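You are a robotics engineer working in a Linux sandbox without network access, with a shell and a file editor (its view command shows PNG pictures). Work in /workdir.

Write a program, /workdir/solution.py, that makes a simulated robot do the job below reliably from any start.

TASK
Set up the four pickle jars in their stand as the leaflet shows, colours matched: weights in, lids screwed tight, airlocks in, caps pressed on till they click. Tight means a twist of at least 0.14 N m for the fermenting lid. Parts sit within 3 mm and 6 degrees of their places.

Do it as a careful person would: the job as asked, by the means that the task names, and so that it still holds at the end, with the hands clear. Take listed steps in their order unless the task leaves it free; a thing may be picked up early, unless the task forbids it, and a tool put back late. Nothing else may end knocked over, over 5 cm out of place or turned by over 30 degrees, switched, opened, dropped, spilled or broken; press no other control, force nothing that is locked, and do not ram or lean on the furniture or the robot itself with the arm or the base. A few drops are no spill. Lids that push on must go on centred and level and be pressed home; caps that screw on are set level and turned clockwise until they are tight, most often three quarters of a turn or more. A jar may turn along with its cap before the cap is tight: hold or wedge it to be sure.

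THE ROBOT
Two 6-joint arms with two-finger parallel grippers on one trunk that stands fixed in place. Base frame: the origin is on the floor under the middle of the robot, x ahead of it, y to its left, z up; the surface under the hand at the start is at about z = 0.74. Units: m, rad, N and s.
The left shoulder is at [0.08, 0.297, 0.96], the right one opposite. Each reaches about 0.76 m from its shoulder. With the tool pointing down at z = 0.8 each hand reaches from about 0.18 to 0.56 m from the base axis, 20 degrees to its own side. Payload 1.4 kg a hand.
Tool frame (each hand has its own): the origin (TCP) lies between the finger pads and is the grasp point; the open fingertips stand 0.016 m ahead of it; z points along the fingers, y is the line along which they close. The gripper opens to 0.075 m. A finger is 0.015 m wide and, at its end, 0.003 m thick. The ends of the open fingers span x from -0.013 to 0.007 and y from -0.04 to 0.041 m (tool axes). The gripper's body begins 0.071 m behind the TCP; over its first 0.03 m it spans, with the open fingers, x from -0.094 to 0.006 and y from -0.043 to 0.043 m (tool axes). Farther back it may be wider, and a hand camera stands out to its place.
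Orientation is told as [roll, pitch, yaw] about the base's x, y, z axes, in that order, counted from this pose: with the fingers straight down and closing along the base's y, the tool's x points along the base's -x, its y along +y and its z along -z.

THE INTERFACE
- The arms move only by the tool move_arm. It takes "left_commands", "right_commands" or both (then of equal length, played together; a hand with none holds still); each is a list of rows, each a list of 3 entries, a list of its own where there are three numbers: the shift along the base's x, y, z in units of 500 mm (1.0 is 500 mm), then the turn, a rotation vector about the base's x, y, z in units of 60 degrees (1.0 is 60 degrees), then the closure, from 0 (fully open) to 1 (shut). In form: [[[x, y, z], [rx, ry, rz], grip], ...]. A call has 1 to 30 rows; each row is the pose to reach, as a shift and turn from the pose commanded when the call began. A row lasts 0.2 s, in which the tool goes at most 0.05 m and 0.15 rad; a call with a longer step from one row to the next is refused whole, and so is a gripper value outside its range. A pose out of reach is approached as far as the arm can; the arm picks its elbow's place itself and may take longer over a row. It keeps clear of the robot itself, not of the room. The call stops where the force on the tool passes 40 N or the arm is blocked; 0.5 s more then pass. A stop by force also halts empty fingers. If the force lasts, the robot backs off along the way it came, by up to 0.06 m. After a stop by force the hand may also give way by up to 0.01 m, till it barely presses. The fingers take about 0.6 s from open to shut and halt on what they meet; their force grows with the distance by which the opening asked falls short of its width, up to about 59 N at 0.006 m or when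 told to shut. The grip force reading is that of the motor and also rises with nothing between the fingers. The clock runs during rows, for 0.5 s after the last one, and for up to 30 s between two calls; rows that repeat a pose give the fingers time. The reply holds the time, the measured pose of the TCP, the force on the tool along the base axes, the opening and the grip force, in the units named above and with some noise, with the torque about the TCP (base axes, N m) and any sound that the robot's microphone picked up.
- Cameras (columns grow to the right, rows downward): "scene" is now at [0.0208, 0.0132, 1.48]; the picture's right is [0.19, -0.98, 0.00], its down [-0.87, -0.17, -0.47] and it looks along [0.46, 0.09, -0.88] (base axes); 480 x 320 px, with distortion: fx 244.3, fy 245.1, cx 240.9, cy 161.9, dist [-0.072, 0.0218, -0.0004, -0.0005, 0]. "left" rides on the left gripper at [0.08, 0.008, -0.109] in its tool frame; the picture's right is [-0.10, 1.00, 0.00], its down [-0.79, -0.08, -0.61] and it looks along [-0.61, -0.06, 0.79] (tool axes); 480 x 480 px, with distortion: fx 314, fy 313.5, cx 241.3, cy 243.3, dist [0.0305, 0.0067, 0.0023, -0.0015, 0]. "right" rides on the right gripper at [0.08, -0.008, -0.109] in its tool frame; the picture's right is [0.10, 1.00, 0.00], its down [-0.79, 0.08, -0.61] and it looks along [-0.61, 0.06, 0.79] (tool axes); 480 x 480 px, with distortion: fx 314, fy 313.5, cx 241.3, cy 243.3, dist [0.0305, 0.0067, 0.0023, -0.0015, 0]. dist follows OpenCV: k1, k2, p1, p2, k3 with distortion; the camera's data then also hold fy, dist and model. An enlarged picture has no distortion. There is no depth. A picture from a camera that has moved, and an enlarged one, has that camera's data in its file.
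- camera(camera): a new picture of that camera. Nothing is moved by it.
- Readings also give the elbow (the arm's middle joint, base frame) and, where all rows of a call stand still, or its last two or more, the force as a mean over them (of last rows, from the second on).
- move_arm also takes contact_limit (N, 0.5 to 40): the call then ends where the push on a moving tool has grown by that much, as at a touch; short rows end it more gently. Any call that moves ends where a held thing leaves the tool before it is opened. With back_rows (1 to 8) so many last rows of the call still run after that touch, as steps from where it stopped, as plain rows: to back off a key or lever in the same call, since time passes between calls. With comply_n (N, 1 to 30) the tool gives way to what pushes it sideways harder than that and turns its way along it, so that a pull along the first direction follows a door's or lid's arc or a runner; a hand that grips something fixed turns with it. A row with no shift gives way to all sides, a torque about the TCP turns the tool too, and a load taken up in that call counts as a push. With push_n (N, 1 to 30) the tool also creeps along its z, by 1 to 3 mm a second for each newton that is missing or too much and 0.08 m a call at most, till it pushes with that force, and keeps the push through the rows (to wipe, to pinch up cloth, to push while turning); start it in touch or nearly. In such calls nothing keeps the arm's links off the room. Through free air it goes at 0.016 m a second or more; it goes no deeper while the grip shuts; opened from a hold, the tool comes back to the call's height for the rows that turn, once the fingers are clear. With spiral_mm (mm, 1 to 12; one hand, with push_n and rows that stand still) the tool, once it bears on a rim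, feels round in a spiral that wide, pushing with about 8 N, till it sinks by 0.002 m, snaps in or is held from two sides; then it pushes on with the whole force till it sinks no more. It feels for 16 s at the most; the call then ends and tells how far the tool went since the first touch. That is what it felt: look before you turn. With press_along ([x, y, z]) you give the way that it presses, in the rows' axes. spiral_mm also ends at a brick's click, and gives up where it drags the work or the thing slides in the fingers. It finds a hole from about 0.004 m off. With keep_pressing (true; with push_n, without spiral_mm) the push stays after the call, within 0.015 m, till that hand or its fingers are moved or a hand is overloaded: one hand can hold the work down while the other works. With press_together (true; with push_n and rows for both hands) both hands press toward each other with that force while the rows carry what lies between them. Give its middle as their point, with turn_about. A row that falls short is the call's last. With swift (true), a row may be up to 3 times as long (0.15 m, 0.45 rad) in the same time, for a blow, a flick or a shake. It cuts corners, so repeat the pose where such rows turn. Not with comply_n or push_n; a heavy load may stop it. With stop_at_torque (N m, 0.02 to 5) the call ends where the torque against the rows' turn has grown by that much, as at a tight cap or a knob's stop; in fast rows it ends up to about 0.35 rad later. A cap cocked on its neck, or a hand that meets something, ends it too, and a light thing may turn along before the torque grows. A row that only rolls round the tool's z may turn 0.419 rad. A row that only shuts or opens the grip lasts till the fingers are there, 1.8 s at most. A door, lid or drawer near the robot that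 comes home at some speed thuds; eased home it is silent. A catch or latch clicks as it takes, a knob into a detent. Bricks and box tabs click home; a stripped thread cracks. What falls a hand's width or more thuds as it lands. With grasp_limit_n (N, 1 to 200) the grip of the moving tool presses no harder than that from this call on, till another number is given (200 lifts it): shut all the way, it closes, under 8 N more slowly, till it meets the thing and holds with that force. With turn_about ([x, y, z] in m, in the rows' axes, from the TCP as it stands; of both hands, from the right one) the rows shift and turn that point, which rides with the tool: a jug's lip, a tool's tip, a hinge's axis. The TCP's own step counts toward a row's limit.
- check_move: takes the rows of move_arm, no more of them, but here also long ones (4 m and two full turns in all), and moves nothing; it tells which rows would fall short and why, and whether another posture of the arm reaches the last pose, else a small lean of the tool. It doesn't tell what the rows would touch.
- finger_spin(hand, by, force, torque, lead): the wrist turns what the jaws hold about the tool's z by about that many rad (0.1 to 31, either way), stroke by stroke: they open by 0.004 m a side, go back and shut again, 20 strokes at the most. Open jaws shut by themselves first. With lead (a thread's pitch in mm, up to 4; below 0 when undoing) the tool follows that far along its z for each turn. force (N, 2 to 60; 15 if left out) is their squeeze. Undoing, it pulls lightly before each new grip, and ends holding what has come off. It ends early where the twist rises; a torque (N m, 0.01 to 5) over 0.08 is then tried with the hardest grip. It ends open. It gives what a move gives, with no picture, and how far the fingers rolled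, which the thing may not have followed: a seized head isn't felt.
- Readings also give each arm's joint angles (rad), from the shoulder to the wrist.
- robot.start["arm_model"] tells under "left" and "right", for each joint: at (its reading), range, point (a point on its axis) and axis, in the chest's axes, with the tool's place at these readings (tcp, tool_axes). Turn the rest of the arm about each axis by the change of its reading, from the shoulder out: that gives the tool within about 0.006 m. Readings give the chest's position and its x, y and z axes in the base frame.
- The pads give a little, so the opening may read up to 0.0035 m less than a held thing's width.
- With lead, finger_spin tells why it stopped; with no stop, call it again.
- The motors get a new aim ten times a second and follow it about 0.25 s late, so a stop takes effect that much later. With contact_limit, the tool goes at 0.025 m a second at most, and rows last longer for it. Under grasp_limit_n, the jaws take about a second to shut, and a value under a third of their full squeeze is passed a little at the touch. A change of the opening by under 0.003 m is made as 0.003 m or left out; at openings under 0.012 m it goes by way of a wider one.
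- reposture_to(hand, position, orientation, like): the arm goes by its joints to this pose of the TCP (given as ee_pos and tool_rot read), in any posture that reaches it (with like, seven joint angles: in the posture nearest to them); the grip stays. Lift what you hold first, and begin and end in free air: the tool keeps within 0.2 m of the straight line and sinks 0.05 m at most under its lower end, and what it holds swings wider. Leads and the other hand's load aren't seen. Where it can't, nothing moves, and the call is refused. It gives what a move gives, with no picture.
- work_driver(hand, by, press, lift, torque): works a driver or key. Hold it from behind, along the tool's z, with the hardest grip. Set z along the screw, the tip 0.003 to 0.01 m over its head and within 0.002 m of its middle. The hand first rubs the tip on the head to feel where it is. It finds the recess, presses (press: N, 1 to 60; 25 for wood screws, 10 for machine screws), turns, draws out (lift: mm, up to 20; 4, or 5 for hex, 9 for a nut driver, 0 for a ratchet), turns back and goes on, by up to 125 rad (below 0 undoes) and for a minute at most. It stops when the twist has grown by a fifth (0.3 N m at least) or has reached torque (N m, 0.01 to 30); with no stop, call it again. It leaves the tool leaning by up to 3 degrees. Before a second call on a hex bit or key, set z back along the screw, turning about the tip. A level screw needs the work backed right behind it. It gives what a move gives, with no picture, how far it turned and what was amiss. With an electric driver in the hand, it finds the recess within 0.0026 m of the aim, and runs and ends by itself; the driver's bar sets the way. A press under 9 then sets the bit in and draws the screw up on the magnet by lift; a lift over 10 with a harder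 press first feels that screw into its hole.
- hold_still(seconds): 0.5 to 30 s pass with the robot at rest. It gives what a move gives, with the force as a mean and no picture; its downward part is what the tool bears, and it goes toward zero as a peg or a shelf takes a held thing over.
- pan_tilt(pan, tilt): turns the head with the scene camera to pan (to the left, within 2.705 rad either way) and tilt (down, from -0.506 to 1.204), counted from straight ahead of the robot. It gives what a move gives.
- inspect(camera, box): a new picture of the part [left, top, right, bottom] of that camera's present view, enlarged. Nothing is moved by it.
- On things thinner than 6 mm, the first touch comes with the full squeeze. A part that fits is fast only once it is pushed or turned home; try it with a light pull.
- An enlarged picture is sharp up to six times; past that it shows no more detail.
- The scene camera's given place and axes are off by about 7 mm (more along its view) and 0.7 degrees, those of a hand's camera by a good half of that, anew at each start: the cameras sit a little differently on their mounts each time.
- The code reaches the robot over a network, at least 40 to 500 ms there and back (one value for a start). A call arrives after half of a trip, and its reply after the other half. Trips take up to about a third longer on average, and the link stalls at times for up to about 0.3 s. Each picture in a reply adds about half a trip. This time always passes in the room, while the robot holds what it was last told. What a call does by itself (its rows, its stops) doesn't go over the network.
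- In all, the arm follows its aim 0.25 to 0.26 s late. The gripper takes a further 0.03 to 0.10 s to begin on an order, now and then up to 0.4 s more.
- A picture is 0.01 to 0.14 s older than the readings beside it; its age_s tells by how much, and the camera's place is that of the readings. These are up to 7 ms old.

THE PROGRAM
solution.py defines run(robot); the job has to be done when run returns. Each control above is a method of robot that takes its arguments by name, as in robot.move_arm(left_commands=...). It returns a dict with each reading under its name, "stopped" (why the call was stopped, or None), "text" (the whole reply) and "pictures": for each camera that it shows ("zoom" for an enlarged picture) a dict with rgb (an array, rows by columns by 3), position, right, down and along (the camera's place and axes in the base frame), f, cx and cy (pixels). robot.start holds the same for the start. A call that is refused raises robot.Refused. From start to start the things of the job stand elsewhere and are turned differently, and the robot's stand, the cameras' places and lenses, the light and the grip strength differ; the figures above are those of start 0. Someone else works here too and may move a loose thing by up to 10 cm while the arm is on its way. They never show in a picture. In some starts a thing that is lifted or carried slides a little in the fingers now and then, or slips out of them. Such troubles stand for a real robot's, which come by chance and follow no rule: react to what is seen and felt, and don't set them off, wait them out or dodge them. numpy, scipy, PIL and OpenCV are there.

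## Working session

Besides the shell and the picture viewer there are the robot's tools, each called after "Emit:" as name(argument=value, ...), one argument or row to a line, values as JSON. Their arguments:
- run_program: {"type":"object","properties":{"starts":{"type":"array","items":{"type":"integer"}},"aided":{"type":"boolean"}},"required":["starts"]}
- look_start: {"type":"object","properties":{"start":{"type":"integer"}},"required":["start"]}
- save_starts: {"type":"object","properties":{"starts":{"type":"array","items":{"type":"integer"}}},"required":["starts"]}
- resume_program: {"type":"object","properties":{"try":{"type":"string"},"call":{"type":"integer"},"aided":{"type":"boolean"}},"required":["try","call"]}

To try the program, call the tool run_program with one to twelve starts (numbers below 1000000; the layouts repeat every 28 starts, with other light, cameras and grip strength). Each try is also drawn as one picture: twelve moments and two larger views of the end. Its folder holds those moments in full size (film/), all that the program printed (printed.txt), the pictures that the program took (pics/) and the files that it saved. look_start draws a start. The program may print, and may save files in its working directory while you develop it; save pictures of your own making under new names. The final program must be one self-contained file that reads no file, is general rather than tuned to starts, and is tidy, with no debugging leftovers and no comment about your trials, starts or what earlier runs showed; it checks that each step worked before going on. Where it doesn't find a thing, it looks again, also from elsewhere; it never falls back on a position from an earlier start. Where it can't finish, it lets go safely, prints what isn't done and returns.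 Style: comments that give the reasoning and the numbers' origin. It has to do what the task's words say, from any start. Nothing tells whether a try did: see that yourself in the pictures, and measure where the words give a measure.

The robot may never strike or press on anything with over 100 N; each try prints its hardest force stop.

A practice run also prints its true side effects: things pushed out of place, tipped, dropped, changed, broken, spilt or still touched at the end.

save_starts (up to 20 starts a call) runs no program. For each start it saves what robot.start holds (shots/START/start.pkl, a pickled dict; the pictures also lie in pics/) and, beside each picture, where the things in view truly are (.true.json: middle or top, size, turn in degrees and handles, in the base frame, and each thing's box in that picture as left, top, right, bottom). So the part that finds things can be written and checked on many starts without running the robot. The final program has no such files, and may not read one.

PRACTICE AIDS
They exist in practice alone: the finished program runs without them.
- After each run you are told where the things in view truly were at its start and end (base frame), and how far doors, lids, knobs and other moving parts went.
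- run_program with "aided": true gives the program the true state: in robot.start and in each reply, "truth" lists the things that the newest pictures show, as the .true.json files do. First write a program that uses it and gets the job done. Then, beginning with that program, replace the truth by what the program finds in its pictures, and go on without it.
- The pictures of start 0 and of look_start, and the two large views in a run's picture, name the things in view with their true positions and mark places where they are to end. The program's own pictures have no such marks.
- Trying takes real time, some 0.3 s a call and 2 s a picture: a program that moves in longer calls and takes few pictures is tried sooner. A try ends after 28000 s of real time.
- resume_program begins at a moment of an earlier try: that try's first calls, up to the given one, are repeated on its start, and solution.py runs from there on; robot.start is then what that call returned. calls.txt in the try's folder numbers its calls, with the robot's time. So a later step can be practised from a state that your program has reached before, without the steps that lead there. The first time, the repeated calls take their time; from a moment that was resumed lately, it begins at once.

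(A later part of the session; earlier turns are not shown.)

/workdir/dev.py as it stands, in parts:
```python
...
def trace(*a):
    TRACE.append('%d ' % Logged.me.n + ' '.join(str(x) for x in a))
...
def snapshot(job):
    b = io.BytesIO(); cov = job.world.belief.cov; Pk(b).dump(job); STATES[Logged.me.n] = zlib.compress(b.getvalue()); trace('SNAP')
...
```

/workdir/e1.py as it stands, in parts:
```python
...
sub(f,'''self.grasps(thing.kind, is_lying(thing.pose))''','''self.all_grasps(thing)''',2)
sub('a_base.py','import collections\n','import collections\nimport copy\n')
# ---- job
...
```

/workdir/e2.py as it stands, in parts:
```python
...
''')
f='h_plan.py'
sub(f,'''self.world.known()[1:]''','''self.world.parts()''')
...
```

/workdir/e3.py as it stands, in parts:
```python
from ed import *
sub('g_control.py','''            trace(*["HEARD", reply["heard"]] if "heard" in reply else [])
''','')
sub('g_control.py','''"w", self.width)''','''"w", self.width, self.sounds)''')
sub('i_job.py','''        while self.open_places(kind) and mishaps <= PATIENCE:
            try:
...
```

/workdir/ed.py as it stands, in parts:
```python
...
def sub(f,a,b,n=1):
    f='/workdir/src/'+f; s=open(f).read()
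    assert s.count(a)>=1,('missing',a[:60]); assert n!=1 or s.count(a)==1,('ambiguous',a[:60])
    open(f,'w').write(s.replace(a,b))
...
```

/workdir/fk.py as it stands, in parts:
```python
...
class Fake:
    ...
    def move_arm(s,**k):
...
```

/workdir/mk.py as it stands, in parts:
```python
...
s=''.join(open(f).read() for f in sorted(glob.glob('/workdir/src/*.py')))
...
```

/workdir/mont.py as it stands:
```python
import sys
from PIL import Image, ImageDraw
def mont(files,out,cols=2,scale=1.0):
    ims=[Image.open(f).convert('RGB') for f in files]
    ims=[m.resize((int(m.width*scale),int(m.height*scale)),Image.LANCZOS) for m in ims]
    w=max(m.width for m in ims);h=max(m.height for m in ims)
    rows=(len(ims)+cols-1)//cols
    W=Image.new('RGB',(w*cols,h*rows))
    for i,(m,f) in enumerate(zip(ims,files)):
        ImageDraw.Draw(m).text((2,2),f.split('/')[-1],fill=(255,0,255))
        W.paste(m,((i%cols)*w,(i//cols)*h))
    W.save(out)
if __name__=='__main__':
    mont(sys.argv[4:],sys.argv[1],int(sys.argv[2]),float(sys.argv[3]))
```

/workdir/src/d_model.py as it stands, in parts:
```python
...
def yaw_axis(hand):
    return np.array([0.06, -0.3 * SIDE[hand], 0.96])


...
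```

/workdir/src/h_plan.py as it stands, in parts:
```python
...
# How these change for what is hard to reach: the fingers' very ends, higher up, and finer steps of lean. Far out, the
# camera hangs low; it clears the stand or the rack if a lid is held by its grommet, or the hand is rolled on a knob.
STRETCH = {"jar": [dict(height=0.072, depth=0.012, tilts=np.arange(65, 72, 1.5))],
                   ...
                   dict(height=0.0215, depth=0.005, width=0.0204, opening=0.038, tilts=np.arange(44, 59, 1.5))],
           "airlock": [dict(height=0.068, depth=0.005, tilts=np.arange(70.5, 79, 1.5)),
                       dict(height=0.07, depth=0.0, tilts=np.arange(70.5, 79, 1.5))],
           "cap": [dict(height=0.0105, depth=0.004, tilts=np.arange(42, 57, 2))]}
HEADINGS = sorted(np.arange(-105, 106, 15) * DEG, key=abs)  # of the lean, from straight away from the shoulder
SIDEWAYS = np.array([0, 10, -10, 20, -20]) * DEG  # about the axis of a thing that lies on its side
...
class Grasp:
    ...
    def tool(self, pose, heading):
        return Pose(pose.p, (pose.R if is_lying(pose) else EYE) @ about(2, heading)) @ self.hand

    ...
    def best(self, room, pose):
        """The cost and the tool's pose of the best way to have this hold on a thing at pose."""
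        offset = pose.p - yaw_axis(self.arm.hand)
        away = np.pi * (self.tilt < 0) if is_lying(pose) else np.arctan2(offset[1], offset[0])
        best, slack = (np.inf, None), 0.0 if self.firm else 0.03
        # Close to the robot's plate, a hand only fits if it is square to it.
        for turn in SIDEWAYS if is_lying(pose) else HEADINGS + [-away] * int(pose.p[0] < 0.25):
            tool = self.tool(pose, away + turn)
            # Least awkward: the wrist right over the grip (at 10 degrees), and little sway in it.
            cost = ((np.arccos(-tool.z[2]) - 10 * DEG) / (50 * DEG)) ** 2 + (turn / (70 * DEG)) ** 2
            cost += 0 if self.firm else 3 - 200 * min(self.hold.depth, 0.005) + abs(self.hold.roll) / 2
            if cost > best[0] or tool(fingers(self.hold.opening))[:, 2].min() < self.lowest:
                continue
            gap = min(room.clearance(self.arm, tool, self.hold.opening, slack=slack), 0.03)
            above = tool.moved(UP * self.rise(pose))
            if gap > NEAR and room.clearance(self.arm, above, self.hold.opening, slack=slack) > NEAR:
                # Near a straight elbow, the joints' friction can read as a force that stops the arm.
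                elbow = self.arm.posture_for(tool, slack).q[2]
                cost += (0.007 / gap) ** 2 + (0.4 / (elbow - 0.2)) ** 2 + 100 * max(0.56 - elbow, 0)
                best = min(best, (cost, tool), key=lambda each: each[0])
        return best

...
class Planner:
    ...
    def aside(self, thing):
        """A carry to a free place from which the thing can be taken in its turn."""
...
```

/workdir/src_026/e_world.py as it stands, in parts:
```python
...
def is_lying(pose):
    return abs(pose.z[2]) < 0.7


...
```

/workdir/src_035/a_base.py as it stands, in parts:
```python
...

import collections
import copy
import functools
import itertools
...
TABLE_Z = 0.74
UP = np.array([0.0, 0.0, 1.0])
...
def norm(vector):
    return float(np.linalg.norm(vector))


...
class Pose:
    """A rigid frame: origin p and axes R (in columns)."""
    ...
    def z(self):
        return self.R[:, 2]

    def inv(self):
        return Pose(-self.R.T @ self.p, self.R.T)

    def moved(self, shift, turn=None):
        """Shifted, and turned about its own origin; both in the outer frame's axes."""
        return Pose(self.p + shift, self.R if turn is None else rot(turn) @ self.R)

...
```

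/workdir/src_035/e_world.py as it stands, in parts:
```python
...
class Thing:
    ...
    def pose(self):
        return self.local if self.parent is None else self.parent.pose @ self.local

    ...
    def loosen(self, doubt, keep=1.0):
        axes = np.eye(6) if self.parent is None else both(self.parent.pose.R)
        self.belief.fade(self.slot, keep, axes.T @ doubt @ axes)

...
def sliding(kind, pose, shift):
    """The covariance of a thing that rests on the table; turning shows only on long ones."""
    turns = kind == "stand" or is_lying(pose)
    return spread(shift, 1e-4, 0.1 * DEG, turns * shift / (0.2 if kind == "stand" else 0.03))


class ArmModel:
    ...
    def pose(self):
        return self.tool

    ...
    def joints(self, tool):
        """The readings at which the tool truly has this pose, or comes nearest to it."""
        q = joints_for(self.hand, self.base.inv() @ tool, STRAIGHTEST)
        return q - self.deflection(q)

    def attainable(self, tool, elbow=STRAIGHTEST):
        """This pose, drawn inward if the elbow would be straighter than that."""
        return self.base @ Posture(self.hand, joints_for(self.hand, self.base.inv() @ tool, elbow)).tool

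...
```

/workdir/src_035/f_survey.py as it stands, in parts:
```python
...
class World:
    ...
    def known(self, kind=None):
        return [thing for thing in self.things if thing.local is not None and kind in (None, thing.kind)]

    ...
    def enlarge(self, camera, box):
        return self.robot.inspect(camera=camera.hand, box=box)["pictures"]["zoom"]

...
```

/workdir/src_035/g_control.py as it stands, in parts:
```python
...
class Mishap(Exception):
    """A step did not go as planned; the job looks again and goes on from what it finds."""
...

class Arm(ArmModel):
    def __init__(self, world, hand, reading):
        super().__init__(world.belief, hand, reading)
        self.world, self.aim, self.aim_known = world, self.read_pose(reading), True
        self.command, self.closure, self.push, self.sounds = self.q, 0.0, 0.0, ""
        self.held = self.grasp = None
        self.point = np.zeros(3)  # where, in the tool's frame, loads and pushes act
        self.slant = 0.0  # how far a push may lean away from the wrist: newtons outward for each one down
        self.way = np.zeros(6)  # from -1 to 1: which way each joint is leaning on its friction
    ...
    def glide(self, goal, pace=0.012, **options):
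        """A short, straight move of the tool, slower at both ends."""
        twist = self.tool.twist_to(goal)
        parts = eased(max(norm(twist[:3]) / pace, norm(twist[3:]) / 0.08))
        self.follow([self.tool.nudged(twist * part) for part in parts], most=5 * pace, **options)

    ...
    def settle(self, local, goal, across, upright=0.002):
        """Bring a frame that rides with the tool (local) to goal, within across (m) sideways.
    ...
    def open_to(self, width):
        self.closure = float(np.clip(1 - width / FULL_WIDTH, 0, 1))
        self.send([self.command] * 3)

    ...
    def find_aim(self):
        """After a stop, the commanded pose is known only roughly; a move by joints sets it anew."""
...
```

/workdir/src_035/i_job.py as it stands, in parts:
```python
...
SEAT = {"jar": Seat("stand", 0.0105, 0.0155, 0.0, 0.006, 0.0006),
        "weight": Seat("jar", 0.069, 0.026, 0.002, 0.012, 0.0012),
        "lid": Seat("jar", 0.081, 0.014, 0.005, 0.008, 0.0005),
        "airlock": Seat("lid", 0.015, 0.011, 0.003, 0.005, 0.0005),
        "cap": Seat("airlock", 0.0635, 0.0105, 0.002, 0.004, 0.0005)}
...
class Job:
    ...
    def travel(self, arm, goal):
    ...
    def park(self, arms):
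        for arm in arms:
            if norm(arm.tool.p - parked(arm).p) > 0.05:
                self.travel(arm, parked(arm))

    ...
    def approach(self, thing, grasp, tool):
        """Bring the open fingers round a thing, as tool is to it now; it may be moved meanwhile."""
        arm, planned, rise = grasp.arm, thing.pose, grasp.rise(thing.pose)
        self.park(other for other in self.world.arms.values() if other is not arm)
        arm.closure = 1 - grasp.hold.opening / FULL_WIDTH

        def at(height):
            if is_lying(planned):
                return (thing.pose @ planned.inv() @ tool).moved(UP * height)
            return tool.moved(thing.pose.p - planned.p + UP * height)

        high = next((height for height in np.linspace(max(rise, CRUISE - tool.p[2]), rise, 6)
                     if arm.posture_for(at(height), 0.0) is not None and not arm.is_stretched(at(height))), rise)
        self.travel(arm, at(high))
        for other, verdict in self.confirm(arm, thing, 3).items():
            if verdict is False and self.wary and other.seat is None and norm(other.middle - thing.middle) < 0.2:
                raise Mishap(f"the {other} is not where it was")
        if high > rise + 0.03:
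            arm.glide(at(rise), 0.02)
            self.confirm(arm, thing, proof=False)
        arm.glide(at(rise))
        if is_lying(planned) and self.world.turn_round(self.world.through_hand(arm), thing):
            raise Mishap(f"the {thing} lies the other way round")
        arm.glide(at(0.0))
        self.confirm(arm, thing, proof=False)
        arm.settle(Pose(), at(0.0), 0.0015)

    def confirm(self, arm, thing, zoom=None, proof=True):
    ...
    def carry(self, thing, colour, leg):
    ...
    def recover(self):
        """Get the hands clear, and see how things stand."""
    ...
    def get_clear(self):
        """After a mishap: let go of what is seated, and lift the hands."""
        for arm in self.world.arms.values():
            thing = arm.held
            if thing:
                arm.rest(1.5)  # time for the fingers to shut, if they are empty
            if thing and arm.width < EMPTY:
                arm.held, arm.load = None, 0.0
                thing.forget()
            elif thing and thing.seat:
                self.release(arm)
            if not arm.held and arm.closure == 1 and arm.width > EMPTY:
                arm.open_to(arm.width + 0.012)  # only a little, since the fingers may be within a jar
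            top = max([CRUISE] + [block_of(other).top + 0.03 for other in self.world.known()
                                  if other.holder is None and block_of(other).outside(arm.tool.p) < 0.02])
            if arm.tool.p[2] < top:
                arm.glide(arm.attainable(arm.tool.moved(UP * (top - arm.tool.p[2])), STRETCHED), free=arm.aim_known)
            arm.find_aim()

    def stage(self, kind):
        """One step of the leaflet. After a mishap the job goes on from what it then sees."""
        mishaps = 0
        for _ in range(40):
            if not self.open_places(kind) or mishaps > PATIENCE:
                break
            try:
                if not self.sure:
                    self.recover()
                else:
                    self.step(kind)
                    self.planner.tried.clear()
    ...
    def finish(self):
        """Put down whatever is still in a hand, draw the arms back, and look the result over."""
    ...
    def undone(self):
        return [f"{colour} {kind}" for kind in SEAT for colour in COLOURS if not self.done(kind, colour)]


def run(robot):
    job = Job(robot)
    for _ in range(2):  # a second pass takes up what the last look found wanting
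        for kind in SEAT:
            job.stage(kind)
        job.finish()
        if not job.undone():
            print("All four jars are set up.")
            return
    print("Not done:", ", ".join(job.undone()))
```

```bash
cd /workdir && cat > /tmp/a.py <<'E'
from ed import *
sub('h_plan.py','''           "airlock": [dict(height=0.068, depth=0.005, tilts=np.arange(70.5, 79, 1.5)),
                       dict(height=0.07, depth=0.0, tilts=np.arange(70.5, 79, 1.5))],''','''           "airlock": [dict(height=0.068 - abs(roll) / 7500, depth=0.008, tilts=range(71, 81), roll=roll)
                       for roll in (0, -20, 20, -30, 30)],''')
sub('h_plan.py','''HEADINGS = sorted(np.arange(-105, 106, 15) * DEG, key=abs)  # of the lean, from straight away from the shoulder''','''HEADINGS = sorted(np.r_[-105:106:15, -10, -5, 5, 10] * DEG, key=abs)  # of the lean, from straight out''')
sub('h_plan.py','''3 - 200 * min(self.hold.depth, 0.005) + abs(self.hold.roll) / 2''','''3 - 200 * min(self.hold.depth, 0.005) + abs(self.hold.roll) / 4''')
E
python3 - < /tmp/a.py; cat > solution.py <<'E'
import numpy as np
def show(tag, r):
    print(tag, (r.get('stopped') or '')[16:62], *[np.round(r[k], 2).tolist() for k in ('left_ee_pos', 'left_ft_force','left_width')], r['left_joint angles'][3])
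    return not r.get('stopped')
def run(robot):
    Z=[0,0,0]
    tests=[('swift',lambda:robot.move_arm(left_commands=[[[-0.1,-0.02,0.24],Z,1]]*2,swift=True)),
           ('turn',lambda:robot.move_arm(left_commands=[[[-0.03,0,0.05],[0,0.13,0],1],[[-0.06,0,0.1],[0,0.26,0],1]])),
           ('comply',lambda:robot.move_arm(left_commands=[[[0,0,0.04*i],Z,1] for i in (1,2,3)],comply_n=5)),
           ('limit',lambda:robot.move_arm(left_commands=[[[0,0,0.04*i],Z,1] for i in (1,2,3)],contact_limit=40,back_rows=2)),
           ('open',lambda:robot.move_arm(left_commands=[[Z,Z,0.2]]*4)),
           ('up',lambda:robot.move_arm(left_commands=[[[0,0,0.04*i],Z,0.2] for i in (1,2,3)]))]
    for tag,f in tests:
        try:
            r=f()
            if show(tag,r) and r['left_ee_pos'][2]>0.83: break
        except robot.Refused as e: print(tag,str(e)[:80])
    show('rest',robot.hold_still(seconds=1.0))
E
```

```text
(no output)
```

Emit:
resume_program(
  try="035_start312",
  call=714,
)

```text
start 312: the program ran to its end; ended at 1134 s after 7 calls; force stops 3, the hardest at 40 N; side effects: none; picture: runs/041_start312/film.png
truly, at the start (base frame, m): pickle stand middle [0.488, 0.044, 0.753], turned -100.0 degrees; fermenting cabbage jar middle [0.55, -0.207, 0.787], turned 72.0 degrees; pickling weight middle [0.339, 0.252, 0.751], turned 116.0 degrees; airlock middle [0.535, 0.298, 0.777], turned 137.0 degrees; fermenting radish jar middle [0.536, 0.391, 0.787], turned 32.0 degrees; pickling weight middle [0.401, 0.467, 0.751], turned -176.0 degrees; airlock middle [0.799, 0.426, 0.777], turned -117.0 degrees; fermenting carrot jar middle [0.568, -0.36, 0.787], turned 18.0 degrees; pickling weight middle [0.526, 0.585, 0.751], turned 122.0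 degrees; airlock middle [0.631, 0.216, 0.777], turned 120.0 degrees; fermenting beetroot jar middle [0.721, 0.29, 0.787], turned 44.0 degrees; pickling weight middle [0.41, 0.362, 0.751], turned -51.0 degrees; airlock middle [0.364, 0.544, 0.777], turned 149.0 degrees; fermenting lid middle [0.642, -0.046, 0.753], turned 158.0 degrees; airlock cap middle [0.646, -0.237, 0.746], turned 28.0 degrees; fermenting lid middle [0.343, -0.149, 0.753], turned 161.0 degrees
truly, at the end (base frame, m): pickle stand middle [0.488, 0.044, 0.753], turned -100.0 degrees; fermenting cabbage jar middle [0.516, 0.176, 0.798], turned 78.0 degrees; airlock middle [0.502, 0.088, 0.884], turned 112.0 degrees; fermenting radish jar middle [0.502, 0.088, 0.798], turned -38.0 degrees; airlock middle [0.858, 0.432, 0.755], turned -84.0 degrees; fermenting carrot jar middle [0.485, 0.0, 0.798], turned 8.0 degrees; airlock middle [0.485, 0.0, 0.884], turned 93.0 degrees; fermenting beetroot jar middle [0.47, -0.091, 0.798], turned -12.0 degrees; airlock middle [0.516, 0.176, 0.884], turned 96.0 degrees; fermenting lid middle [0.516, 0.176, 0.846], turned 16.0 degrees; airlock cap middle [0.646, -0.237, 0.746], turned 28.0 degrees; fermenting lid middle [0.502, 0.088, 0.846], turned 66.0 degrees; airlock cap middle [0.386, -0.231, 0.746], turned -39.0 degrees; fermenting lid middle [0.485, 0.0, 0.846], turned 75.0 degrees; airlock cap middle [0.463, -0.215, 0.746], turned 59.0 degrees; fermenting lid middle [0.47, -0.091, 0.846], turned 170.0 degrees
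swift  (left hand): the arm was blocked (hand on som [0.79, 0.43, 0.8] [-70.9, -17.1, 29.1] 0.03 0.41
turn  (left hand): the arm was blocked (hand on som [0.79, 0.43, 0.8] [-57.5, -14.4, 26.7] 0.03 0.391
comply  (left hand): the arm was blocked (hand on som [0.79, 0.42, 0.8] [-50.7, -11.5, 24.7] 0.03 0.379
limit  (left hand): the arm was blocked (hand on som [0.79, 0.42, 0.8] [-94.7, -22.1, 33.1] 0.03 0.422
open  (left hand): the force on the tool passed its [0.79, 0.43, 0.8] [-77.2, -18.3, 29.3] 0.03 0.407
up  (left hand): the force on the tool passed its [0.79, 0.43, 0.8] [-84.0, -20.3, 32.2] 0.03 0.419
rest nd): the force on the tool passed its limit at [0.79, 0.43, 0.8] [-84.2, -20.2, 33.3] 0.03 0.419
```

```bash
cd /workdir && cat > /tmp/a.py <<'E'
from ed import *
sub('a_base.py','import collections\n','import collections\nimport contextlib\n')
sub('g_control.py','''class Arm(ArmModel):''','''class Stuck(Exception):
    """An arm does not come free; the job has to end."""


class Arm(ArmModel):''')
sub('i_job.py','''            if arm.tool.p[2] < top:
                arm.glide(arm.attainable(arm.tool.moved(UP * (top - arm.tool.p[2])), STRETCHED), free=arm.aim_known)
            arm.find_aim()
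''','''            if arm.tool.p[2] < top:
                self.raise_hand(arm, top)
            arm.find_aim()

    def raise_hand(self, arm, height):
        """A hand that is stopped on its way up time and again is not forced; what it holds is left on the table."""
        for _ in range(6):
            with contextlib.suppress(Mishap):
                goal = arm.attainable(arm.tool.moved(UP * (height - arm.tool.p[2])), STRETCHED)
                return arm.glide(goal, free=arm.aim_known)
        if arm.held and arm.held.pose.p[2] < TABLE_Z + 0.02:
            with contextlib.suppress(Mishap):
                arm.open_to(arm.width + 0.02)
        raise Stuck(f"the {arm.hand} arm does not come free")
''')
sub('i_job.py','''    for _ in range(2):  # a second pass takes up what the last look found wanting
        for kind in SEAT:
            job.stage(kind)
        job.finish()
        if not job.undone():
            print("All four jars are set up.")
            return
    print("Not done:", ", ".join(job.undone()))''','''    try:
        for _ in range(2):  # a second pass takes up what the last look found wanting
            for kind in SEAT:
                job.stage(kind)
            job.finish()
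            if not job.undone():
                print("All four jars are set up.")
                return
    except Stuck as stuck:
        print(stuck)
    print("Not done:", ", ".join(job.undone()) or "the hands are not clear")''')
sub('h_plan.py','''# camera hangs low; it clears the stand or the rack if a lid is held by its grommet, or the hand is rolled on a knob.''','''# camera hangs low; it clears the stand or the rack if a lid is held by its grommet, or if the hand is rolled.
# A rolled hand grips lower, so that its upper finger still meets the thing's side.''')
E
python3 - < /tmp/a.py; cat > xs.py <<'E'
# dev test: only the farthest airlock, rolled grips only; it is carried aside
def main(robot):
    j=Job(robot); j.recover(); w=j.world; snapshot(j)
    t=max(w.known('airlock'),key=lambda t:norm((t.pose.p-yaw_axis('left'))[:2]))
    _all=Planner.all_grasps
    def only(s,t):
        G=_all(s,t)
        return G if t.holder or t.set_aside else [g for g in G if g.hold.roll or g.firm]
    Planner.all_grasps=only
    for i in range(2):
        try:
            if not j.sure: j.recover()
            if t.local is None or t.set_aside: break
            leg=j.planner.aside(t)
            print(t.pose.p.round(3),leg and (leg.grasp,leg.grasp.hold.roll,round(float(leg.cost),1),leg.grasp.arm.joints(leg.pick).round(2)))
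            if not leg: break
            j.carry(t,None,leg); print('carried'); break
        except j.troubles as e:
            trace('MISHAP',e); print(str(e)[:80]); j.sure=False
_take=Job.take
def take(s,thing,grasp):
    arm=grasp.arm; w=s.world
    trace('REP pre',w.robot.n+1,(arm.tool.inv()(thing.pose(UP*grasp.hold.height))*1e3).round(1),arm.q.round(2))
    w.enlarge(arm,[120,20,360,260])
    try: _take(s,thing,grasp)
    finally: trace('REP post',w.robot.n+1,arm.width); w.enlarge(arm,[120,20,360,260])
Job.take=take
_sd=Job.set_down
def sd(s,thing,leg):
    trace('REP held',s.world.robot.n+1,thing.local.z.round(2),(thing.local(UP*leg.grasp.hold.height)*1e3).round(1)); s.world.enlarge(thing.holder,[120,20,360,260]); _sd(s,thing,leg)
Job.set_down=sd
E
python3 mk.py xs.py
```

```text
(no output)
```

Emit:
run_program(
  starts=[312,200,228,32],
)

```text
start 312: the program ran to its end; ended at 119 s after 61 calls; force stops 0; side effects: none; picture: runs/042_start312/film.png
truly, at the start (base frame, m): pickle stand middle [0.488, 0.044, 0.753], turned -100.0 degrees; fermenting cabbage jar middle [0.55, -0.207, 0.787], turned 72.0 degrees; pickling weight middle [0.339, 0.252, 0.751], turned 116.0 degrees; airlock middle [0.535, 0.298, 0.777], turned 137.0 degrees; fermenting radish jar middle [0.536, 0.391, 0.787], turned 32.0 degrees; pickling weight middle [0.401, 0.467, 0.751], turned -176.0 degrees; airlock middle [0.799, 0.426, 0.777], turned -117.0 degrees; fermenting carrot jar middle [0.568, -0.36, 0.787], turned 18.0 degrees; pickling weight middle [0.526, 0.585, 0.751], turned 122.0 degrees; airlock middle [0.631, 0.216, 0.777], turned 120.0 degrees; fermenting beetroot jar middle [0.721, 0.29, 0.787], turned 44.0 degrees; pickling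 weight middle [0.41, 0.362, 0.751], turned -51.0 degrees; airlock middle [0.364, 0.544, 0.777], turned 149.0 degrees; fermenting lid middle [0.642, -0.046, 0.753], turned 158.0 degrees; airlock cap middle [0.646, -0.237, 0.746], turned 28.0 degrees; fermenting lid middle [0.343, -0.149, 0.753], turned 161.0 degrees
truly, at the end (base frame, m): pickle stand middle [0.488, 0.044, 0.753], turned -100.0 degrees; fermenting cabbage jar middle [0.55, -0.207, 0.787], turned 72.0 degrees; pickling weight middle [0.339, 0.252, 0.751], turned 116.0 degrees; airlock middle [0.535, 0.298, 0.777], turned 137.0 degrees; fermenting radish jar middle [0.536, 0.391, 0.787], turned 32.0 degrees; pickling weight middle [0.401, 0.467, 0.751], turned -176.0 degrees; airlock middle [0.432, -0.318, 0.777], turned -177.0 degrees; fermenting carrot jar middle [0.568, -0.36, 0.787], turned 18.0 degrees; pickling weight middle [0.526, 0.585, 0.751], turned 122.0 degrees; airlock middle [0.631, 0.216, 0.777], turned 120.0 degrees; fermenting beetroot jar middle [0.721, 0.29, 0.787], turned 44.0 degrees; pickling weight middle [0.41, 0.362, 0.751], turned -51.0 degrees; airlock middle [0.364, 0.544, 0.777], turned 149.0 degrees; fermenting lid middle [0.642, -0.046, 0.753], turned 158.0 degrees; airlock cap middle [0.646, -0.237, 0.746], turned 28.0 degrees; fermenting lid middle [0.343, -0.149, 0.753], turned 161.0 degrees
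[0.8   0.419 0.74 ] (left 76, 30, 25.2, array([-0.17,  1.53,  0.56, -0.23,  1.41, -0.56]))
carried

start 200: the program ran to its end; ended at 114 s after 57 calls; force stops 0; side effects: none; picture: runs/042_start200/film.png
truly, at the start (base frame, m): pickle stand middle [0.488, 0.044, 0.753], turned -100.0 degrees; fermenting cabbage jar middle [0.55, -0.207, 0.787], turned 72.0 degrees; pickling weight middle [0.339, 0.252, 0.751], turned 116.0 degrees; airlock middle [0.535, 0.298, 0.777], turned 137.0 degrees; fermenting radish jar middle [0.536, 0.391, 0.787], turned 32.0 degrees; pickling weight middle [0.401, 0.467, 0.751], turned -176.0 degrees; airlock middle [0.799, 0.426, 0.777], turned -117.0 degrees; fermenting carrot jar middle [0.568, -0.36, 0.787], turned 18.0 degrees; pickling weight middle [0.526, 0.585, 0.751], turned 122.0 degrees; airlock middle [0.631, 0.216, 0.777], turned 120.0 degrees; fermenting beetroot jar middle [0.721, 0.29, 0.787], turned 44.0 degrees; pickling weight middle [0.41, 0.362, 0.751], turned -51.0 degrees; airlock middle [0.364, 0.544, 0.777], turned 149.0 degrees; fermenting lid middle [0.642, -0.046, 0.753], turned 158.0 degrees; airlock cap middle [0.646, -0.237, 0.746], turned 28.0 degrees; fermenting lid middle [0.343, -0.149, 0.753], turned 161.0 degrees
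truly, at the end (base frame, m): pickle stand middle [0.488, 0.044, 0.753], turned -100.0 degrees; fermenting cabbage jar middle [0.55, -0.207, 0.787], turned 72.0 degrees; pickling weight middle [0.339, 0.252, 0.751], turned 116.0 degrees; airlock middle [0.535, 0.298, 0.777], turned 137.0 degrees; fermenting radish jar middle [0.536, 0.391, 0.787], turned 32.0 degrees; pickling weight middle [0.401, 0.467, 0.751], turned -176.0 degrees; airlock middle [0.835, 0.38, 0.755], turned -152.0 degrees; fermenting carrot jar middle [0.568, -0.36, 0.787], turned 18.0 degrees; pickling weight middle [0.526, 0.585, 0.751], turned 122.0 degrees; airlock middle [0.631, 0.216, 0.777], turned 120.0 degrees; fermenting beetroot jar middle [0.721, 0.29, 0.787], turned 44.0 degrees; pickling weight middle [0.41, 0.362, 0.751], turned -51.0 degrees; airlock middle [0.364, 0.544, 0.777], turned 149.0 degrees; fermenting lid middle [0.642, -0.046, 0.753], turned 158.0 degrees; airlock cap middle [0.646, -0.237, 0.746], turned 28.0 degrees; fermenting lid middle [0.343, -0.149, 0.753], turned 161.0 degrees
[0.778 0.42  0.74 ] (left 75, 20, 20.8, array([-0.18,  1.51,  0.56, -0.2 ,  1.4 , -0.39]))
the grip on the airlock is 1 mm wide
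[0.798 0.408 0.755] None

start 228: the program ran to its end; ended at 74 s after 36 calls; force stops 0; side effects: none; picture: runs/042_start228/film.png
truly, at the start (base frame, m): pickle stand middle [0.488, 0.044, 0.753], turned -100.0 degrees; fermenting cabbage jar middle [0.55, -0.207, 0.787], turned 72.0 degrees; pickling weight middle [0.339, 0.252, 0.751], turned 116.0 degrees; airlock middle [0.535, 0.298, 0.777], turned 137.0 degrees; fermenting radish jar middle [0.536, 0.391, 0.787], turned 32.0 degrees; pickling weight middle [0.401, 0.467, 0.751], turned -176.0 degrees; airlock middle [0.799, 0.426, 0.777], turned -117.0 degrees; fermenting carrot jar middle [0.568, -0.36, 0.787], turned 18.0 degrees; pickling weight middle [0.526, 0.585, 0.751], turned 122.0 degrees; airlock middle [0.631, 0.216, 0.777], turned 120.0 degrees; fermenting beetroot jar middle [0.721, 0.29, 0.787], turned 44.0 degrees; pickling weight middle [0.41, 0.362, 0.751], turned -51.0 degrees; airlock middle [0.364, 0.544, 0.777], turned 149.0 degrees; fermenting lid middle [0.642, -0.046, 0.753], turned 158.0 degrees; airlock cap middle [0.646, -0.237, 0.746], turned 28.0 degrees; fermenting lid middle [0.343, -0.149, 0.753], turned 161.0 degrees
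truly, at the end (base frame, m): pickle stand middle [0.488, 0.044, 0.753], turned -100.0 degrees; fermenting cabbage jar middle [0.55, -0.207, 0.787], turned 72.0 degrees; pickling weight middle [0.339, 0.252, 0.751], turned 116.0 degrees; airlock middle [0.535, 0.298, 0.777], turned 137.0 degrees; fermenting radish jar middle [0.536, 0.391, 0.787], turned 32.0 degrees; pickling weight middle [0.401, 0.467, 0.751], turned -176.0 degrees; airlock middle [0.799, 0.426, 0.777], turned -117.0 degrees; fermenting carrot jar middle [0.568, -0.36, 0.787], turned 18.0 degrees; pickling weight middle [0.526, 0.585, 0.751], turned 122.0 degrees; airlock middle [0.631, 0.216, 0.777], turned 120.0 degrees; fermenting beetroot jar middle [0.721, 0.29, 0.787], turned 44.0 degrees; pickling weight middle [0.41, 0.362, 0.751], turned -51.0 degrees; airlock middle [0.364, 0.544, 0.777], turned 149.0 degrees; fermenting lid middle [0.642, -0.046, 0.753], turned 158.0 degrees; airlock cap middle [0.646, -0.237, 0.746], turned 28.0 degrees; fermenting lid middle [0.343, -0.149, 0.753], turned 161.0 degrees
[0.81  0.433 0.74 ] None

start 32: the program ran to its end; ended at 154 s after 62 calls; force stops 0; side effects: none; picture: runs/042_start32/film.png
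truly, at the start (base frame, m): pickle stand middle [0.488, 0.043, 0.753], turned -100.0 degrees; fermenting cabbage jar middle [0.55, -0.207, 0.787], turned 72.0 degrees; pickling weight middle [0.339, 0.252, 0.751], turned 116.0 degrees; airlock middle [0.535, 0.298, 0.777], turned 137.0 degrees; fermenting radish jar middle [0.536, 0.391, 0.787], turned 32.0 degrees; pickling weight middle [0.402, 0.467, 0.751], turned -176.0 degrees; airlock middle [0.799, 0.426, 0.777], turned -117.0 degrees; fermenting carrot jar middle [0.568, -0.36, 0.787], turned 18.0 degrees; pickling weight middle [0.526, 0.585, 0.751], turned 122.0 degrees; airlock middle [0.631, 0.216, 0.777], turned 120.0 degrees; fermenting beetroot jar middle [0.721, 0.289, 0.787], turned 44.0 degrees; pickling weight middle [0.41, 0.361, 0.751], turned -51.0 degrees; airlock middle [0.365, 0.544, 0.777], turned 149.0 degrees; fermenting lid middle [0.642, -0.046, 0.753], turned 158.0 degrees; fermenting lid middle [0.343, -0.149, 0.753], turned 161.0 degrees; airlock cap middle [0.386, -0.231, 0.746], turned -39.0 degrees
truly, at the end (base frame, m): pickle stand middle [0.488, 0.043, 0.753], turned -100.0 degrees; fermenting cabbage jar middle [0.55, -0.207, 0.787], turned 72.0 degrees; pickling weight middle [0.339, 0.252, 0.751], turned 116.0 degrees; airlock middle [0.535, 0.298, 0.777], turned 137.0 degrees; fermenting radish jar middle [0.536, 0.391, 0.787], turned 32.0 degrees; pickling weight middle [0.402, 0.467, 0.751], turned -176.0 degrees; airlock middle [0.424, -0.33, 0.777], turned -177.0 degrees; fermenting carrot jar middle [0.568, -0.36, 0.787], turned 18.0 degrees; pickling weight middle [0.526, 0.585, 0.751], turned 122.0 degrees; airlock middle [0.631, 0.216, 0.777], turned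 120.0 degrees; fermenting beetroot jar middle [0.721, 0.289, 0.787], turned 44.0 degrees; pickling weight middle [0.41, 0.361, 0.751], turned -51.0 degrees; airlock middle [0.365, 0.544, 0.777], turned 149.0 degrees; fermenting lid middle [0.642, -0.046, 0.753], turned 158.0 degrees; airlock cap middle [0.645, -0.237, 0.746], turned 28.0 degrees; fermenting lid middle [0.343, -0.149, 0.753], turned 161.0 degrees
[0.8   0.448 0.74 ] (left 77, 30, 31.5, array([-0.17,  1.56,  0.51, -0.24,  1.44, -0.55]))
carried
```

```bash
cd /workdir && F=""; for s in 312 200 32; do echo == $s; sed -n '/PLAN/,$p' runs/042_start$s/trace.txt | grep "left airlock\|head airlock\|scene airlock\|MISHAP\|settled\|REP" | cut -c1-130 | head -9; for k in pre post; do n=$(grep "REP $k" runs/042_start$s/trace.txt | head -1 | awk '{print $4}'); F="$F runs/042_start$s/p$(printf %04d $n).jpg"; done; done; python3 mont.py /tmp/m.png 6 0.5 $F
```

```text
== 312
39     left airlock 179 0.62 0.79 [ 4.   0.7  0.7 -0.1 -0.2 -0. ]
40     scene airlock 66 0.39 0.63 [ 4.6  3.  -4.8  0.4 -0.2  0. ]
40     scene airlock 98 0.48 0.83 [ 2.2  1.2 -3.3 -0.3  0.1 -0. ]
40     scene airlock 202 1.0 0.68 [ 4.8  1.7 -5.7 -0.4  0.2 -0. ]
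43     left airlock 232 1.0 0.75 [ 4.8  3.3 -1.6  0.   0.6  0. ]
44   settled [ 0.7  1.4 -1.2  0.   0.3 -0.6]
44 REP pre 45 [ 2.6  1.8 13.2] [-0.17  1.55  0.52 -0.22  1.42 -0.55]
46 REP post 47 0.0286
49     left airlock 205 1.0 0.69 [ 4.8 -1.7 -7.3 -3.7  0.1  0. ]
== 200
39     left airlock 156 0.56 0.7 [ 6.7  0.2 -0.9 -0.4 -0.  -0. ]
40     scene airlock 56 0.42 0.63 [ 13.8   8.4 -13.6   0.9  -0.3   0. ]
40     scene airlock 160 1.0 0.65 [ 2.5  1.7 -3.7  0.3 -0.2  0. ]
43     left airlock 229 1.0 0.69 [ 8.8  3.2 -0.9 -0.2  0.5 -0. ]
45   settled [-0.7  0.2 -0.5 -0.2 -0.5 -0.3]
45 REP pre 46 [ 0.6  2.2 15.7] [-0.19  1.57  0.43 -0.12  1.4  -0.39]
47 REP post 48 0.0009
48 MISHAP the grip on the airlock is 1 mm wide
57     scene airlock 161 1.0 0.67 [ 4.6  2.6 -6.6 -0.  -0.1  0. ]
== 32
39     left airlock 196 0.7 0.74 [ 3.  -0.9  1.7 -0.  -0.2 -0. ]
40     scene airlock 45 0.33 0.79 [-9.7 -4.7  8.4  0.4 -0.2  0. ]
40     scene airlock 161 1.0 0.66 [-6.4 -3.8  9.4  0.3 -0.4  0. ]
43     left airlock 236 1.0 0.77 [ 4.3  0.  -2.   0.2  0.8 -0. ]
45   settled [ 1.1  0.2 -0.1 -0.  -0.7 -0.4]
45 REP pre 46 [ 1.2  0.6 11.1] [-0.16  1.57  0.48 -0.2   1.45 -0.55]
47 REP post 48 0.0291
50     left airlock 206 1.0 0.55 [ 7.3 -7.4 -7.1 -4.4  1.6  1.5]
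50 REP held 51 [-0.97  0.05 -0.22] [10.3 -2.9 10.6]
```

View /tmp/m.png

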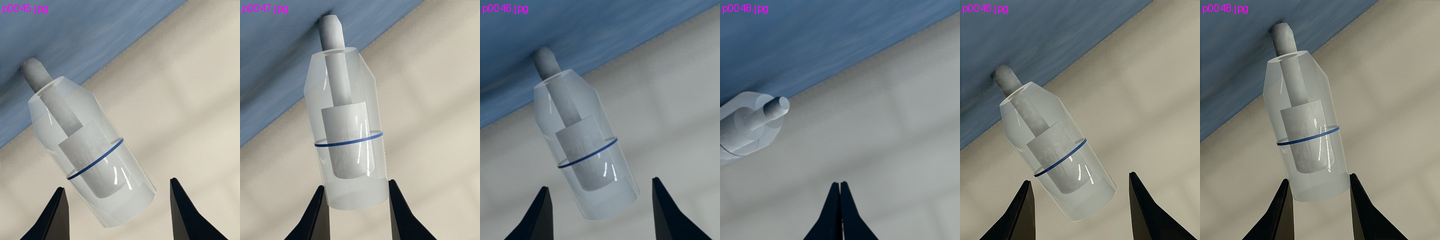

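```bash
cd /workdir && grep -n "def loosen" -A8 src/e_world.py; grep -n "^def sliding" -A8 src/e_world.py; cat > /tmp/a.py <<'E'
from ed import *
sub('h_plan.py','''           "airlock": [dict(height=0.068 - abs(roll) / 7500, depth=0.008, tilts=range(71, 81), roll=roll)
                       for roll in (0, -20, 20, -30, 30)],''','''           "airlock": [dict(height=0.064 if roll else 0.068, depth=0.008, tilts=range(71, 81), roll=roll)
                       for roll in (0, -30, 30)],''')
sub('h_plan.py','''100 * max(0.56 - elbow, 0)''','''100 * max((0.56 if self.firm else 0.66) - elbow, 0)''')
sub('h_plan.py','''                # Near a straight elbow, the joints' friction can read as a force that stops the arm.
''','''                # Near a straight elbow, friction can read as a force that stops the arm, and no reach is left to spare.
''')
sub('i_job.py','''        self.travel(arm, at(high))
        for other''','''        self.travel(arm, at(high))
        if abs(grasp.tilt) > 60 * DEG and not is_lying(planned):  # so far out, the arm's model is off by about 5 mm
            thing.loosen(sliding(thing.kind, planned, 0.005))
        for other''')
sub('i_job.py','''        arm.settle(Pose(), at(0.0), 0.0015)
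''','''        if norm(arm.attainable(at(0.0)).p - at(0.0).p) > max(0.7 * grasp.hold.depth, 0.003):
            raise Mishap(f"the fingers do not reach round the {thing}")
        arm.settle(Pose(), at(0.0), 0.0015)
''')
sub('i_job.py','''        self.park(other for other in self.world.arms.values() if other is not arm)
        arm.closure''','''        self.park(other for other in self.world.arms.values() if other is not arm)
        arm.closure''')
E
python3 - < /tmp/a.py; sed -i 's/return G if t.holder or t.set_aside else .*/return G/; s/for i in range(2):/for i in range(3):/' xs.py; python3 mk.py xs.py
```

```text
148:    def loosen(self, doubt, keep=1.0):
149-        axes = np.eye(6) if self.parent is None else both(self.parent.pose.R)
150-        self.belief.fade(self.slot, keep, axes.T @ doubt @ axes)
151-
152-    def freedom(self):
153-        """The covariance of the ways in which it can have shifted since it was last seen."""
154-        if self.parent is None:
155-            return sliding(self.kind, self.local, 0.003)
156-        if not self.holder:
164:def sliding(kind, pose, shift):
165-    """The covariance of a thing that rests on the table; turning shows only on long ones."""
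166-    turns = kind == "stand" or is_lying(pose)
167-    return spread(shift, 1e-4, 0.1 * DEG, turns * shift / (0.2 if kind == "stand" else 0.03))
168-
169-
170-class ArmModel:
171-    """Where a hand truly is. errors: a twist of the arm's base, each joint's offset, its give under
172-    torque, and a play that is new whenever that joint has moved; the camera's mount comes last. Usual
```

Emit:
run_program(
  starts=[200,4,116,60],
)

```text
start 200: the program ran to its end; ended at 206 s after 101 calls; force stops 0; side effects: none; picture: runs/043_start200/film.png
truly, at the start (base frame, m): pickle stand middle [0.488, 0.044, 0.753], turned -100.0 degrees; fermenting cabbage jar middle [0.55, -0.207, 0.787], turned 72.0 degrees; pickling weight middle [0.339, 0.252, 0.751], turned 116.0 degrees; airlock middle [0.535, 0.298, 0.777], turned 137.0 degrees; fermenting radish jar middle [0.536, 0.391, 0.787], turned 32.0 degrees; pickling weight middle [0.401, 0.467, 0.751], turned -176.0 degrees; airlock middle [0.799, 0.426, 0.777], turned -117.0 degrees; fermenting carrot jar middle [0.568, -0.36, 0.787], turned 18.0 degrees; pickling weight middle [0.526, 0.585, 0.751], turned 122.0 degrees; airlock middle [0.631, 0.216, 0.777], turned 120.0 degrees; fermenting beetroot jar middle [0.721, 0.29, 0.787], turned 44.0 degrees; pickling weight middle [0.41, 0.362, 0.751], turned -51.0 degrees; airlock middle [0.364, 0.544, 0.777], turned 149.0 degrees; fermenting lid middle [0.642, -0.046, 0.753], turned 158.0 degrees; airlock cap middle [0.646, -0.237, 0.746], turned 28.0 degrees; fermenting lid middle [0.343, -0.149, 0.753], turned 161.0 degrees
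truly, at the end (base frame, m): pickle stand middle [0.488, 0.044, 0.753], turned -100.0 degrees; fermenting cabbage jar middle [0.55, -0.207, 0.787], turned 72.0 degrees; pickling weight middle [0.339, 0.252, 0.751], turned 116.0 degrees; airlock middle [0.535, 0.298, 0.777], turned 137.0 degrees; fermenting radish jar middle [0.536, 0.391, 0.787], turned 32.0 degrees; pickling weight middle [0.401, 0.467, 0.751], turned -176.0 degrees; airlock middle [0.802, 0.497, 0.755], turned 178.0 degrees; fermenting carrot jar middle [0.568, -0.36, 0.787], turned 18.0 degrees; pickling weight middle [0.526, 0.585, 0.751], turned 122.0 degrees; airlock middle [0.631, 0.216, 0.777], turned 120.0 degrees; fermenting beetroot jar middle [0.721, 0.29, 0.787], turned 44.0 degrees; pickling weight middle [0.41, 0.362, 0.751], turned -51.0 degrees; airlock middle [0.364, 0.544, 0.777], turned 149.0 degrees; fermenting lid middle [0.642, -0.046, 0.753], turned 158.0 degrees; airlock cap middle [0.646, -0.237, 0.746], turned 28.0 degrees; fermenting lid middle [0.343, -0.149, 0.753], turned 161.0 degrees
[0.777 0.42  0.74 ] (left 75, 0, 22.1, array([-0.16,  1.5 ,  0.56, -0.19,  1.59,  0.01]))
the fingers do not reach round the airlock
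[0.782 0.423 0.74 ] (left 78, 30, 45.7, array([-0.17,  1.58,  0.49, -0.25,  1.41, -0.55]))
stopped in row 5 (left hand): the held thing left the tool; the commanded pose i
[0.782 0.456 0.755] None

start 4: the program ran to its end; ended at 127 s after 64 calls; force stops 0; side effects: none; picture: runs/043_start4/film.png
truly, at the start (base frame, m): pickle stand middle [0.488, 0.044, 0.753], turned -100.0 degrees; fermenting cabbage jar middle [0.55, -0.207, 0.787], turned 72.0 degrees; pickling weight middle [0.339, 0.252, 0.751], turned 116.0 degrees; airlock middle [0.535, 0.298, 0.777], turned 137.0 degrees; fermenting radish jar middle [0.536, 0.391, 0.787], turned 32.0 degrees; pickling weight middle [0.401, 0.467, 0.751], turned -176.0 degrees; airlock middle [0.799, 0.426, 0.777], turned -117.0 degrees; fermenting carrot jar middle [0.568, -0.36, 0.787], turned 18.0 degrees; pickling weight middle [0.526, 0.585, 0.751], turned 122.0 degrees; airlock middle [0.631, 0.216, 0.777], turned 120.0 degrees; fermenting beetroot jar middle [0.721, 0.29, 0.787], turned 44.0 degrees; pickling weight middle [0.41, 0.362, 0.751], turned -51.0 degrees; airlock middle [0.364, 0.544, 0.777], turned 149.0 degrees; fermenting lid middle [0.642, -0.046, 0.753], turned 158.0 degrees; airlock cap middle [0.646, -0.237, 0.746], turned 28.0 degrees; fermenting lid middle [0.343, -0.149, 0.753], turned 161.0 degrees
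truly, at the end (base frame, m): pickle stand middle [0.488, 0.044, 0.753], turned -100.0 degrees; fermenting cabbage jar middle [0.55, -0.207, 0.787], turned 72.0 degrees; pickling weight middle [0.339, 0.252, 0.751], turned 116.0 degrees; airlock middle [0.535, 0.298, 0.777], turned 137.0 degrees; fermenting radish jar middle [0.536, 0.391, 0.787], turned 32.0 degrees; pickling weight middle [0.401, 0.467, 0.751], turned -176.0 degrees; airlock middle [0.858, 0.397, 0.755], turned -124.0 degrees; fermenting carrot jar middle [0.568, -0.36, 0.787], turned 18.0 degrees; pickling weight middle [0.526, 0.585, 0.751], turned 122.0 degrees; airlock middle [0.631, 0.216, 0.777], turned 120.0 degrees; fermenting beetroot jar middle [0.721, 0.29, 0.787], turned 44.0 degrees; pickling weight middle [0.41, 0.362, 0.751], turned -51.0 degrees; airlock middle [0.364, 0.544, 0.777], turned 149.0 degrees; fermenting lid middle [0.642, -0.046, 0.753], turned 158.0 degrees; airlock cap middle [0.646, -0.237, 0.746], turned 28.0 degrees; fermenting lid middle [0.343, -0.149, 0.753], turned 161.0 degrees
[0.808 0.434 0.74 ] (left 77, 30, 40.9, array([-0.17,  1.56,  0.51, -0.24,  1.41, -0.55]))
the grip on the airlock is 0 mm wide
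[0.837 0.426 0.755] None

start 116: the program ran to its end; ended at 107 s after 52 calls; force stops 0; side effects: none; picture: runs/043_start116/film.png
truly, at the start (base frame, m): pickle stand middle [0.488, 0.043, 0.753], turned -100.0 degrees; fermenting cabbage jar middle [0.55, -0.207, 0.787], turned 72.0 degrees; pickling weight middle [0.339, 0.252, 0.751], turned 116.0 degrees; airlock middle [0.535, 0.298, 0.777], turned 137.0 degrees; pickling weight middle [0.402, 0.467, 0.751], turned -176.0 degrees; airlock middle [0.799, 0.426, 0.777], turned -117.0 degrees; fermenting carrot jar middle [0.568, -0.36, 0.787], turned 18.0 degrees; pickling weight middle [0.526, 0.585, 0.751], turned 122.0 degrees; airlock middle [0.631, 0.216, 0.777], turned 120.0 degrees; fermenting beetroot jar middle [0.721, 0.289, 0.787], turned 44.0 degrees; pickling weight middle [0.41, 0.361, 0.751], turned -51.0 degrees; airlock middle [0.365, 0.544, 0.777], turned 149.0 degrees; fermenting lid middle [0.642, -0.046, 0.753], turned 158.0 degrees; airlock cap middle [0.645, -0.237, 0.746], turned 28.0 degrees; fermenting lid middle [0.343, -0.149, 0.753], turned 161.0 degrees; airlock cap middle [0.386, -0.231, 0.746], turned -39.0 degrees
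truly, at the end (base frame, m): pickle stand middle [0.488, 0.043, 0.753], turned -100.0 degrees; fermenting cabbage jar middle [0.55, -0.207, 0.787], turned 72.0 degrees; pickling weight middle [0.339, 0.252, 0.751], turned 116.0 degrees; airlock middle [0.535, 0.298, 0.777], turned 137.0 degrees; fermenting radish jar middle [0.536, 0.391, 0.787], turned 32.0 degrees; pickling weight middle [0.402, 0.467, 0.751], turned -176.0 degrees; airlock middle [0.799, 0.426, 0.777], turned -117.0 degrees; fermenting carrot jar middle [0.568, -0.36, 0.787], turned 18.0 degrees; pickling weight middle [0.526, 0.585, 0.751], turned 122.0 degrees; airlock middle [0.631, 0.216, 0.777], turned 120.0 degrees; fermenting beetroot jar middle [0.721, 0.289, 0.787], turned 44.0 degrees; pickling weight middle [0.41, 0.361, 0.751], turned -51.0 degrees; airlock middle [0.365, 0.544, 0.777], turned 149.0 degrees; fermenting lid middle [0.642, -0.046, 0.753], turned 158.0 degrees; airlock cap middle [0.645, -0.237, 0.746], turned 28.0 degrees; fermenting lid middle [0.343, -0.149, 0.753], turned 161.0 degrees
[0.795 0.412 0.74 ] (left 75, 0, 27.0, array([-0.16,  1.53,  0.51, -0.17,  1.58,  0.01]))
the fingers do not reach round the airlock
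[0.798 0.414 0.74 ] None

start 60: the program ran to its end; ended at 130 s after 55 calls; force stops 0; side effects: none; picture: runs/043_start60/film.png
truly, at the start (base frame, m): pickle stand middle [0.488, 0.044, 0.753], turned -100.0 degrees; fermenting cabbage jar middle [0.55, -0.207, 0.787], turned 72.0 degrees; pickling weight middle [0.339, 0.252, 0.751], turned 116.0 degrees; airlock middle [0.535, 0.298, 0.777], turned 137.0 degrees; fermenting radish jar middle [0.536, 0.391, 0.787], turned 32.0 degrees; pickling weight middle [0.401, 0.467, 0.751], turned -176.0 degrees; airlock middle [0.799, 0.426, 0.777], turned -117.0 degrees; fermenting carrot jar middle [0.568, -0.36, 0.787], turned 18.0 degrees; pickling weight middle [0.526, 0.585, 0.751], turned 122.0 degrees; airlock middle [0.631, 0.216, 0.777], turned 120.0 degrees; fermenting beetroot jar middle [0.721, 0.29, 0.787], turned 44.0 degrees; pickling weight middle [0.41, 0.362, 0.751], turned -51.0 degrees; airlock middle [0.364, 0.544, 0.777], turned 149.0 degrees; fermenting lid middle [0.642, -0.046, 0.753], turned 158.0 degrees; fermenting lid middle [0.343, -0.149, 0.753], turned 161.0 degrees; airlock cap middle [0.386, -0.231, 0.746], turned -39.0 degrees
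truly, at the end (base frame, m): pickle stand middle [0.488, 0.044, 0.753], turned -100.0 degrees; fermenting cabbage jar middle [0.55, -0.207, 0.787], turned 72.0 degrees; pickling weight middle [0.339, 0.252, 0.751], turned 116.0 degrees; airlock middle [0.535, 0.298, 0.777], turned 137.0 degrees; fermenting radish jar middle [0.536, 0.391, 0.787], turned 32.0 degrees; pickling weight middle [0.401, 0.467, 0.751], turned -176.0 degrees; airlock middle [0.832, 0.486, 0.755], turned 149.0 degrees; fermenting carrot jar middle [0.568, -0.36, 0.787], turned 18.0 degrees; pickling weight middle [0.526, 0.585, 0.751], turned 122.0 degrees; airlock middle [0.631, 0.216, 0.777], turned 120.0 degrees; fermenting beetroot jar middle [0.721, 0.29, 0.787], turned 44.0 degrees; pickling weight middle [0.41, 0.362, 0.751], turned -51.0 degrees; airlock middle [0.364, 0.544, 0.777], turned 149.0 degrees; fermenting lid middle [0.642, -0.046, 0.753], turned 158.0 degrees; airlock cap middle [0.646, -0.237, 0.746], turned 28.0 degrees; fermenting lid middle [0.343, -0.149, 0.753], turned 161.0 degrees
[0.79  0.439 0.74 ] (left 77, 30, 35.9, array([-0.17,  1.53,  0.56, -0.24,  1.42, -0.56]))
the grip on the airlock is 0 mm wide
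[0.851 0.547 0.755] None
```

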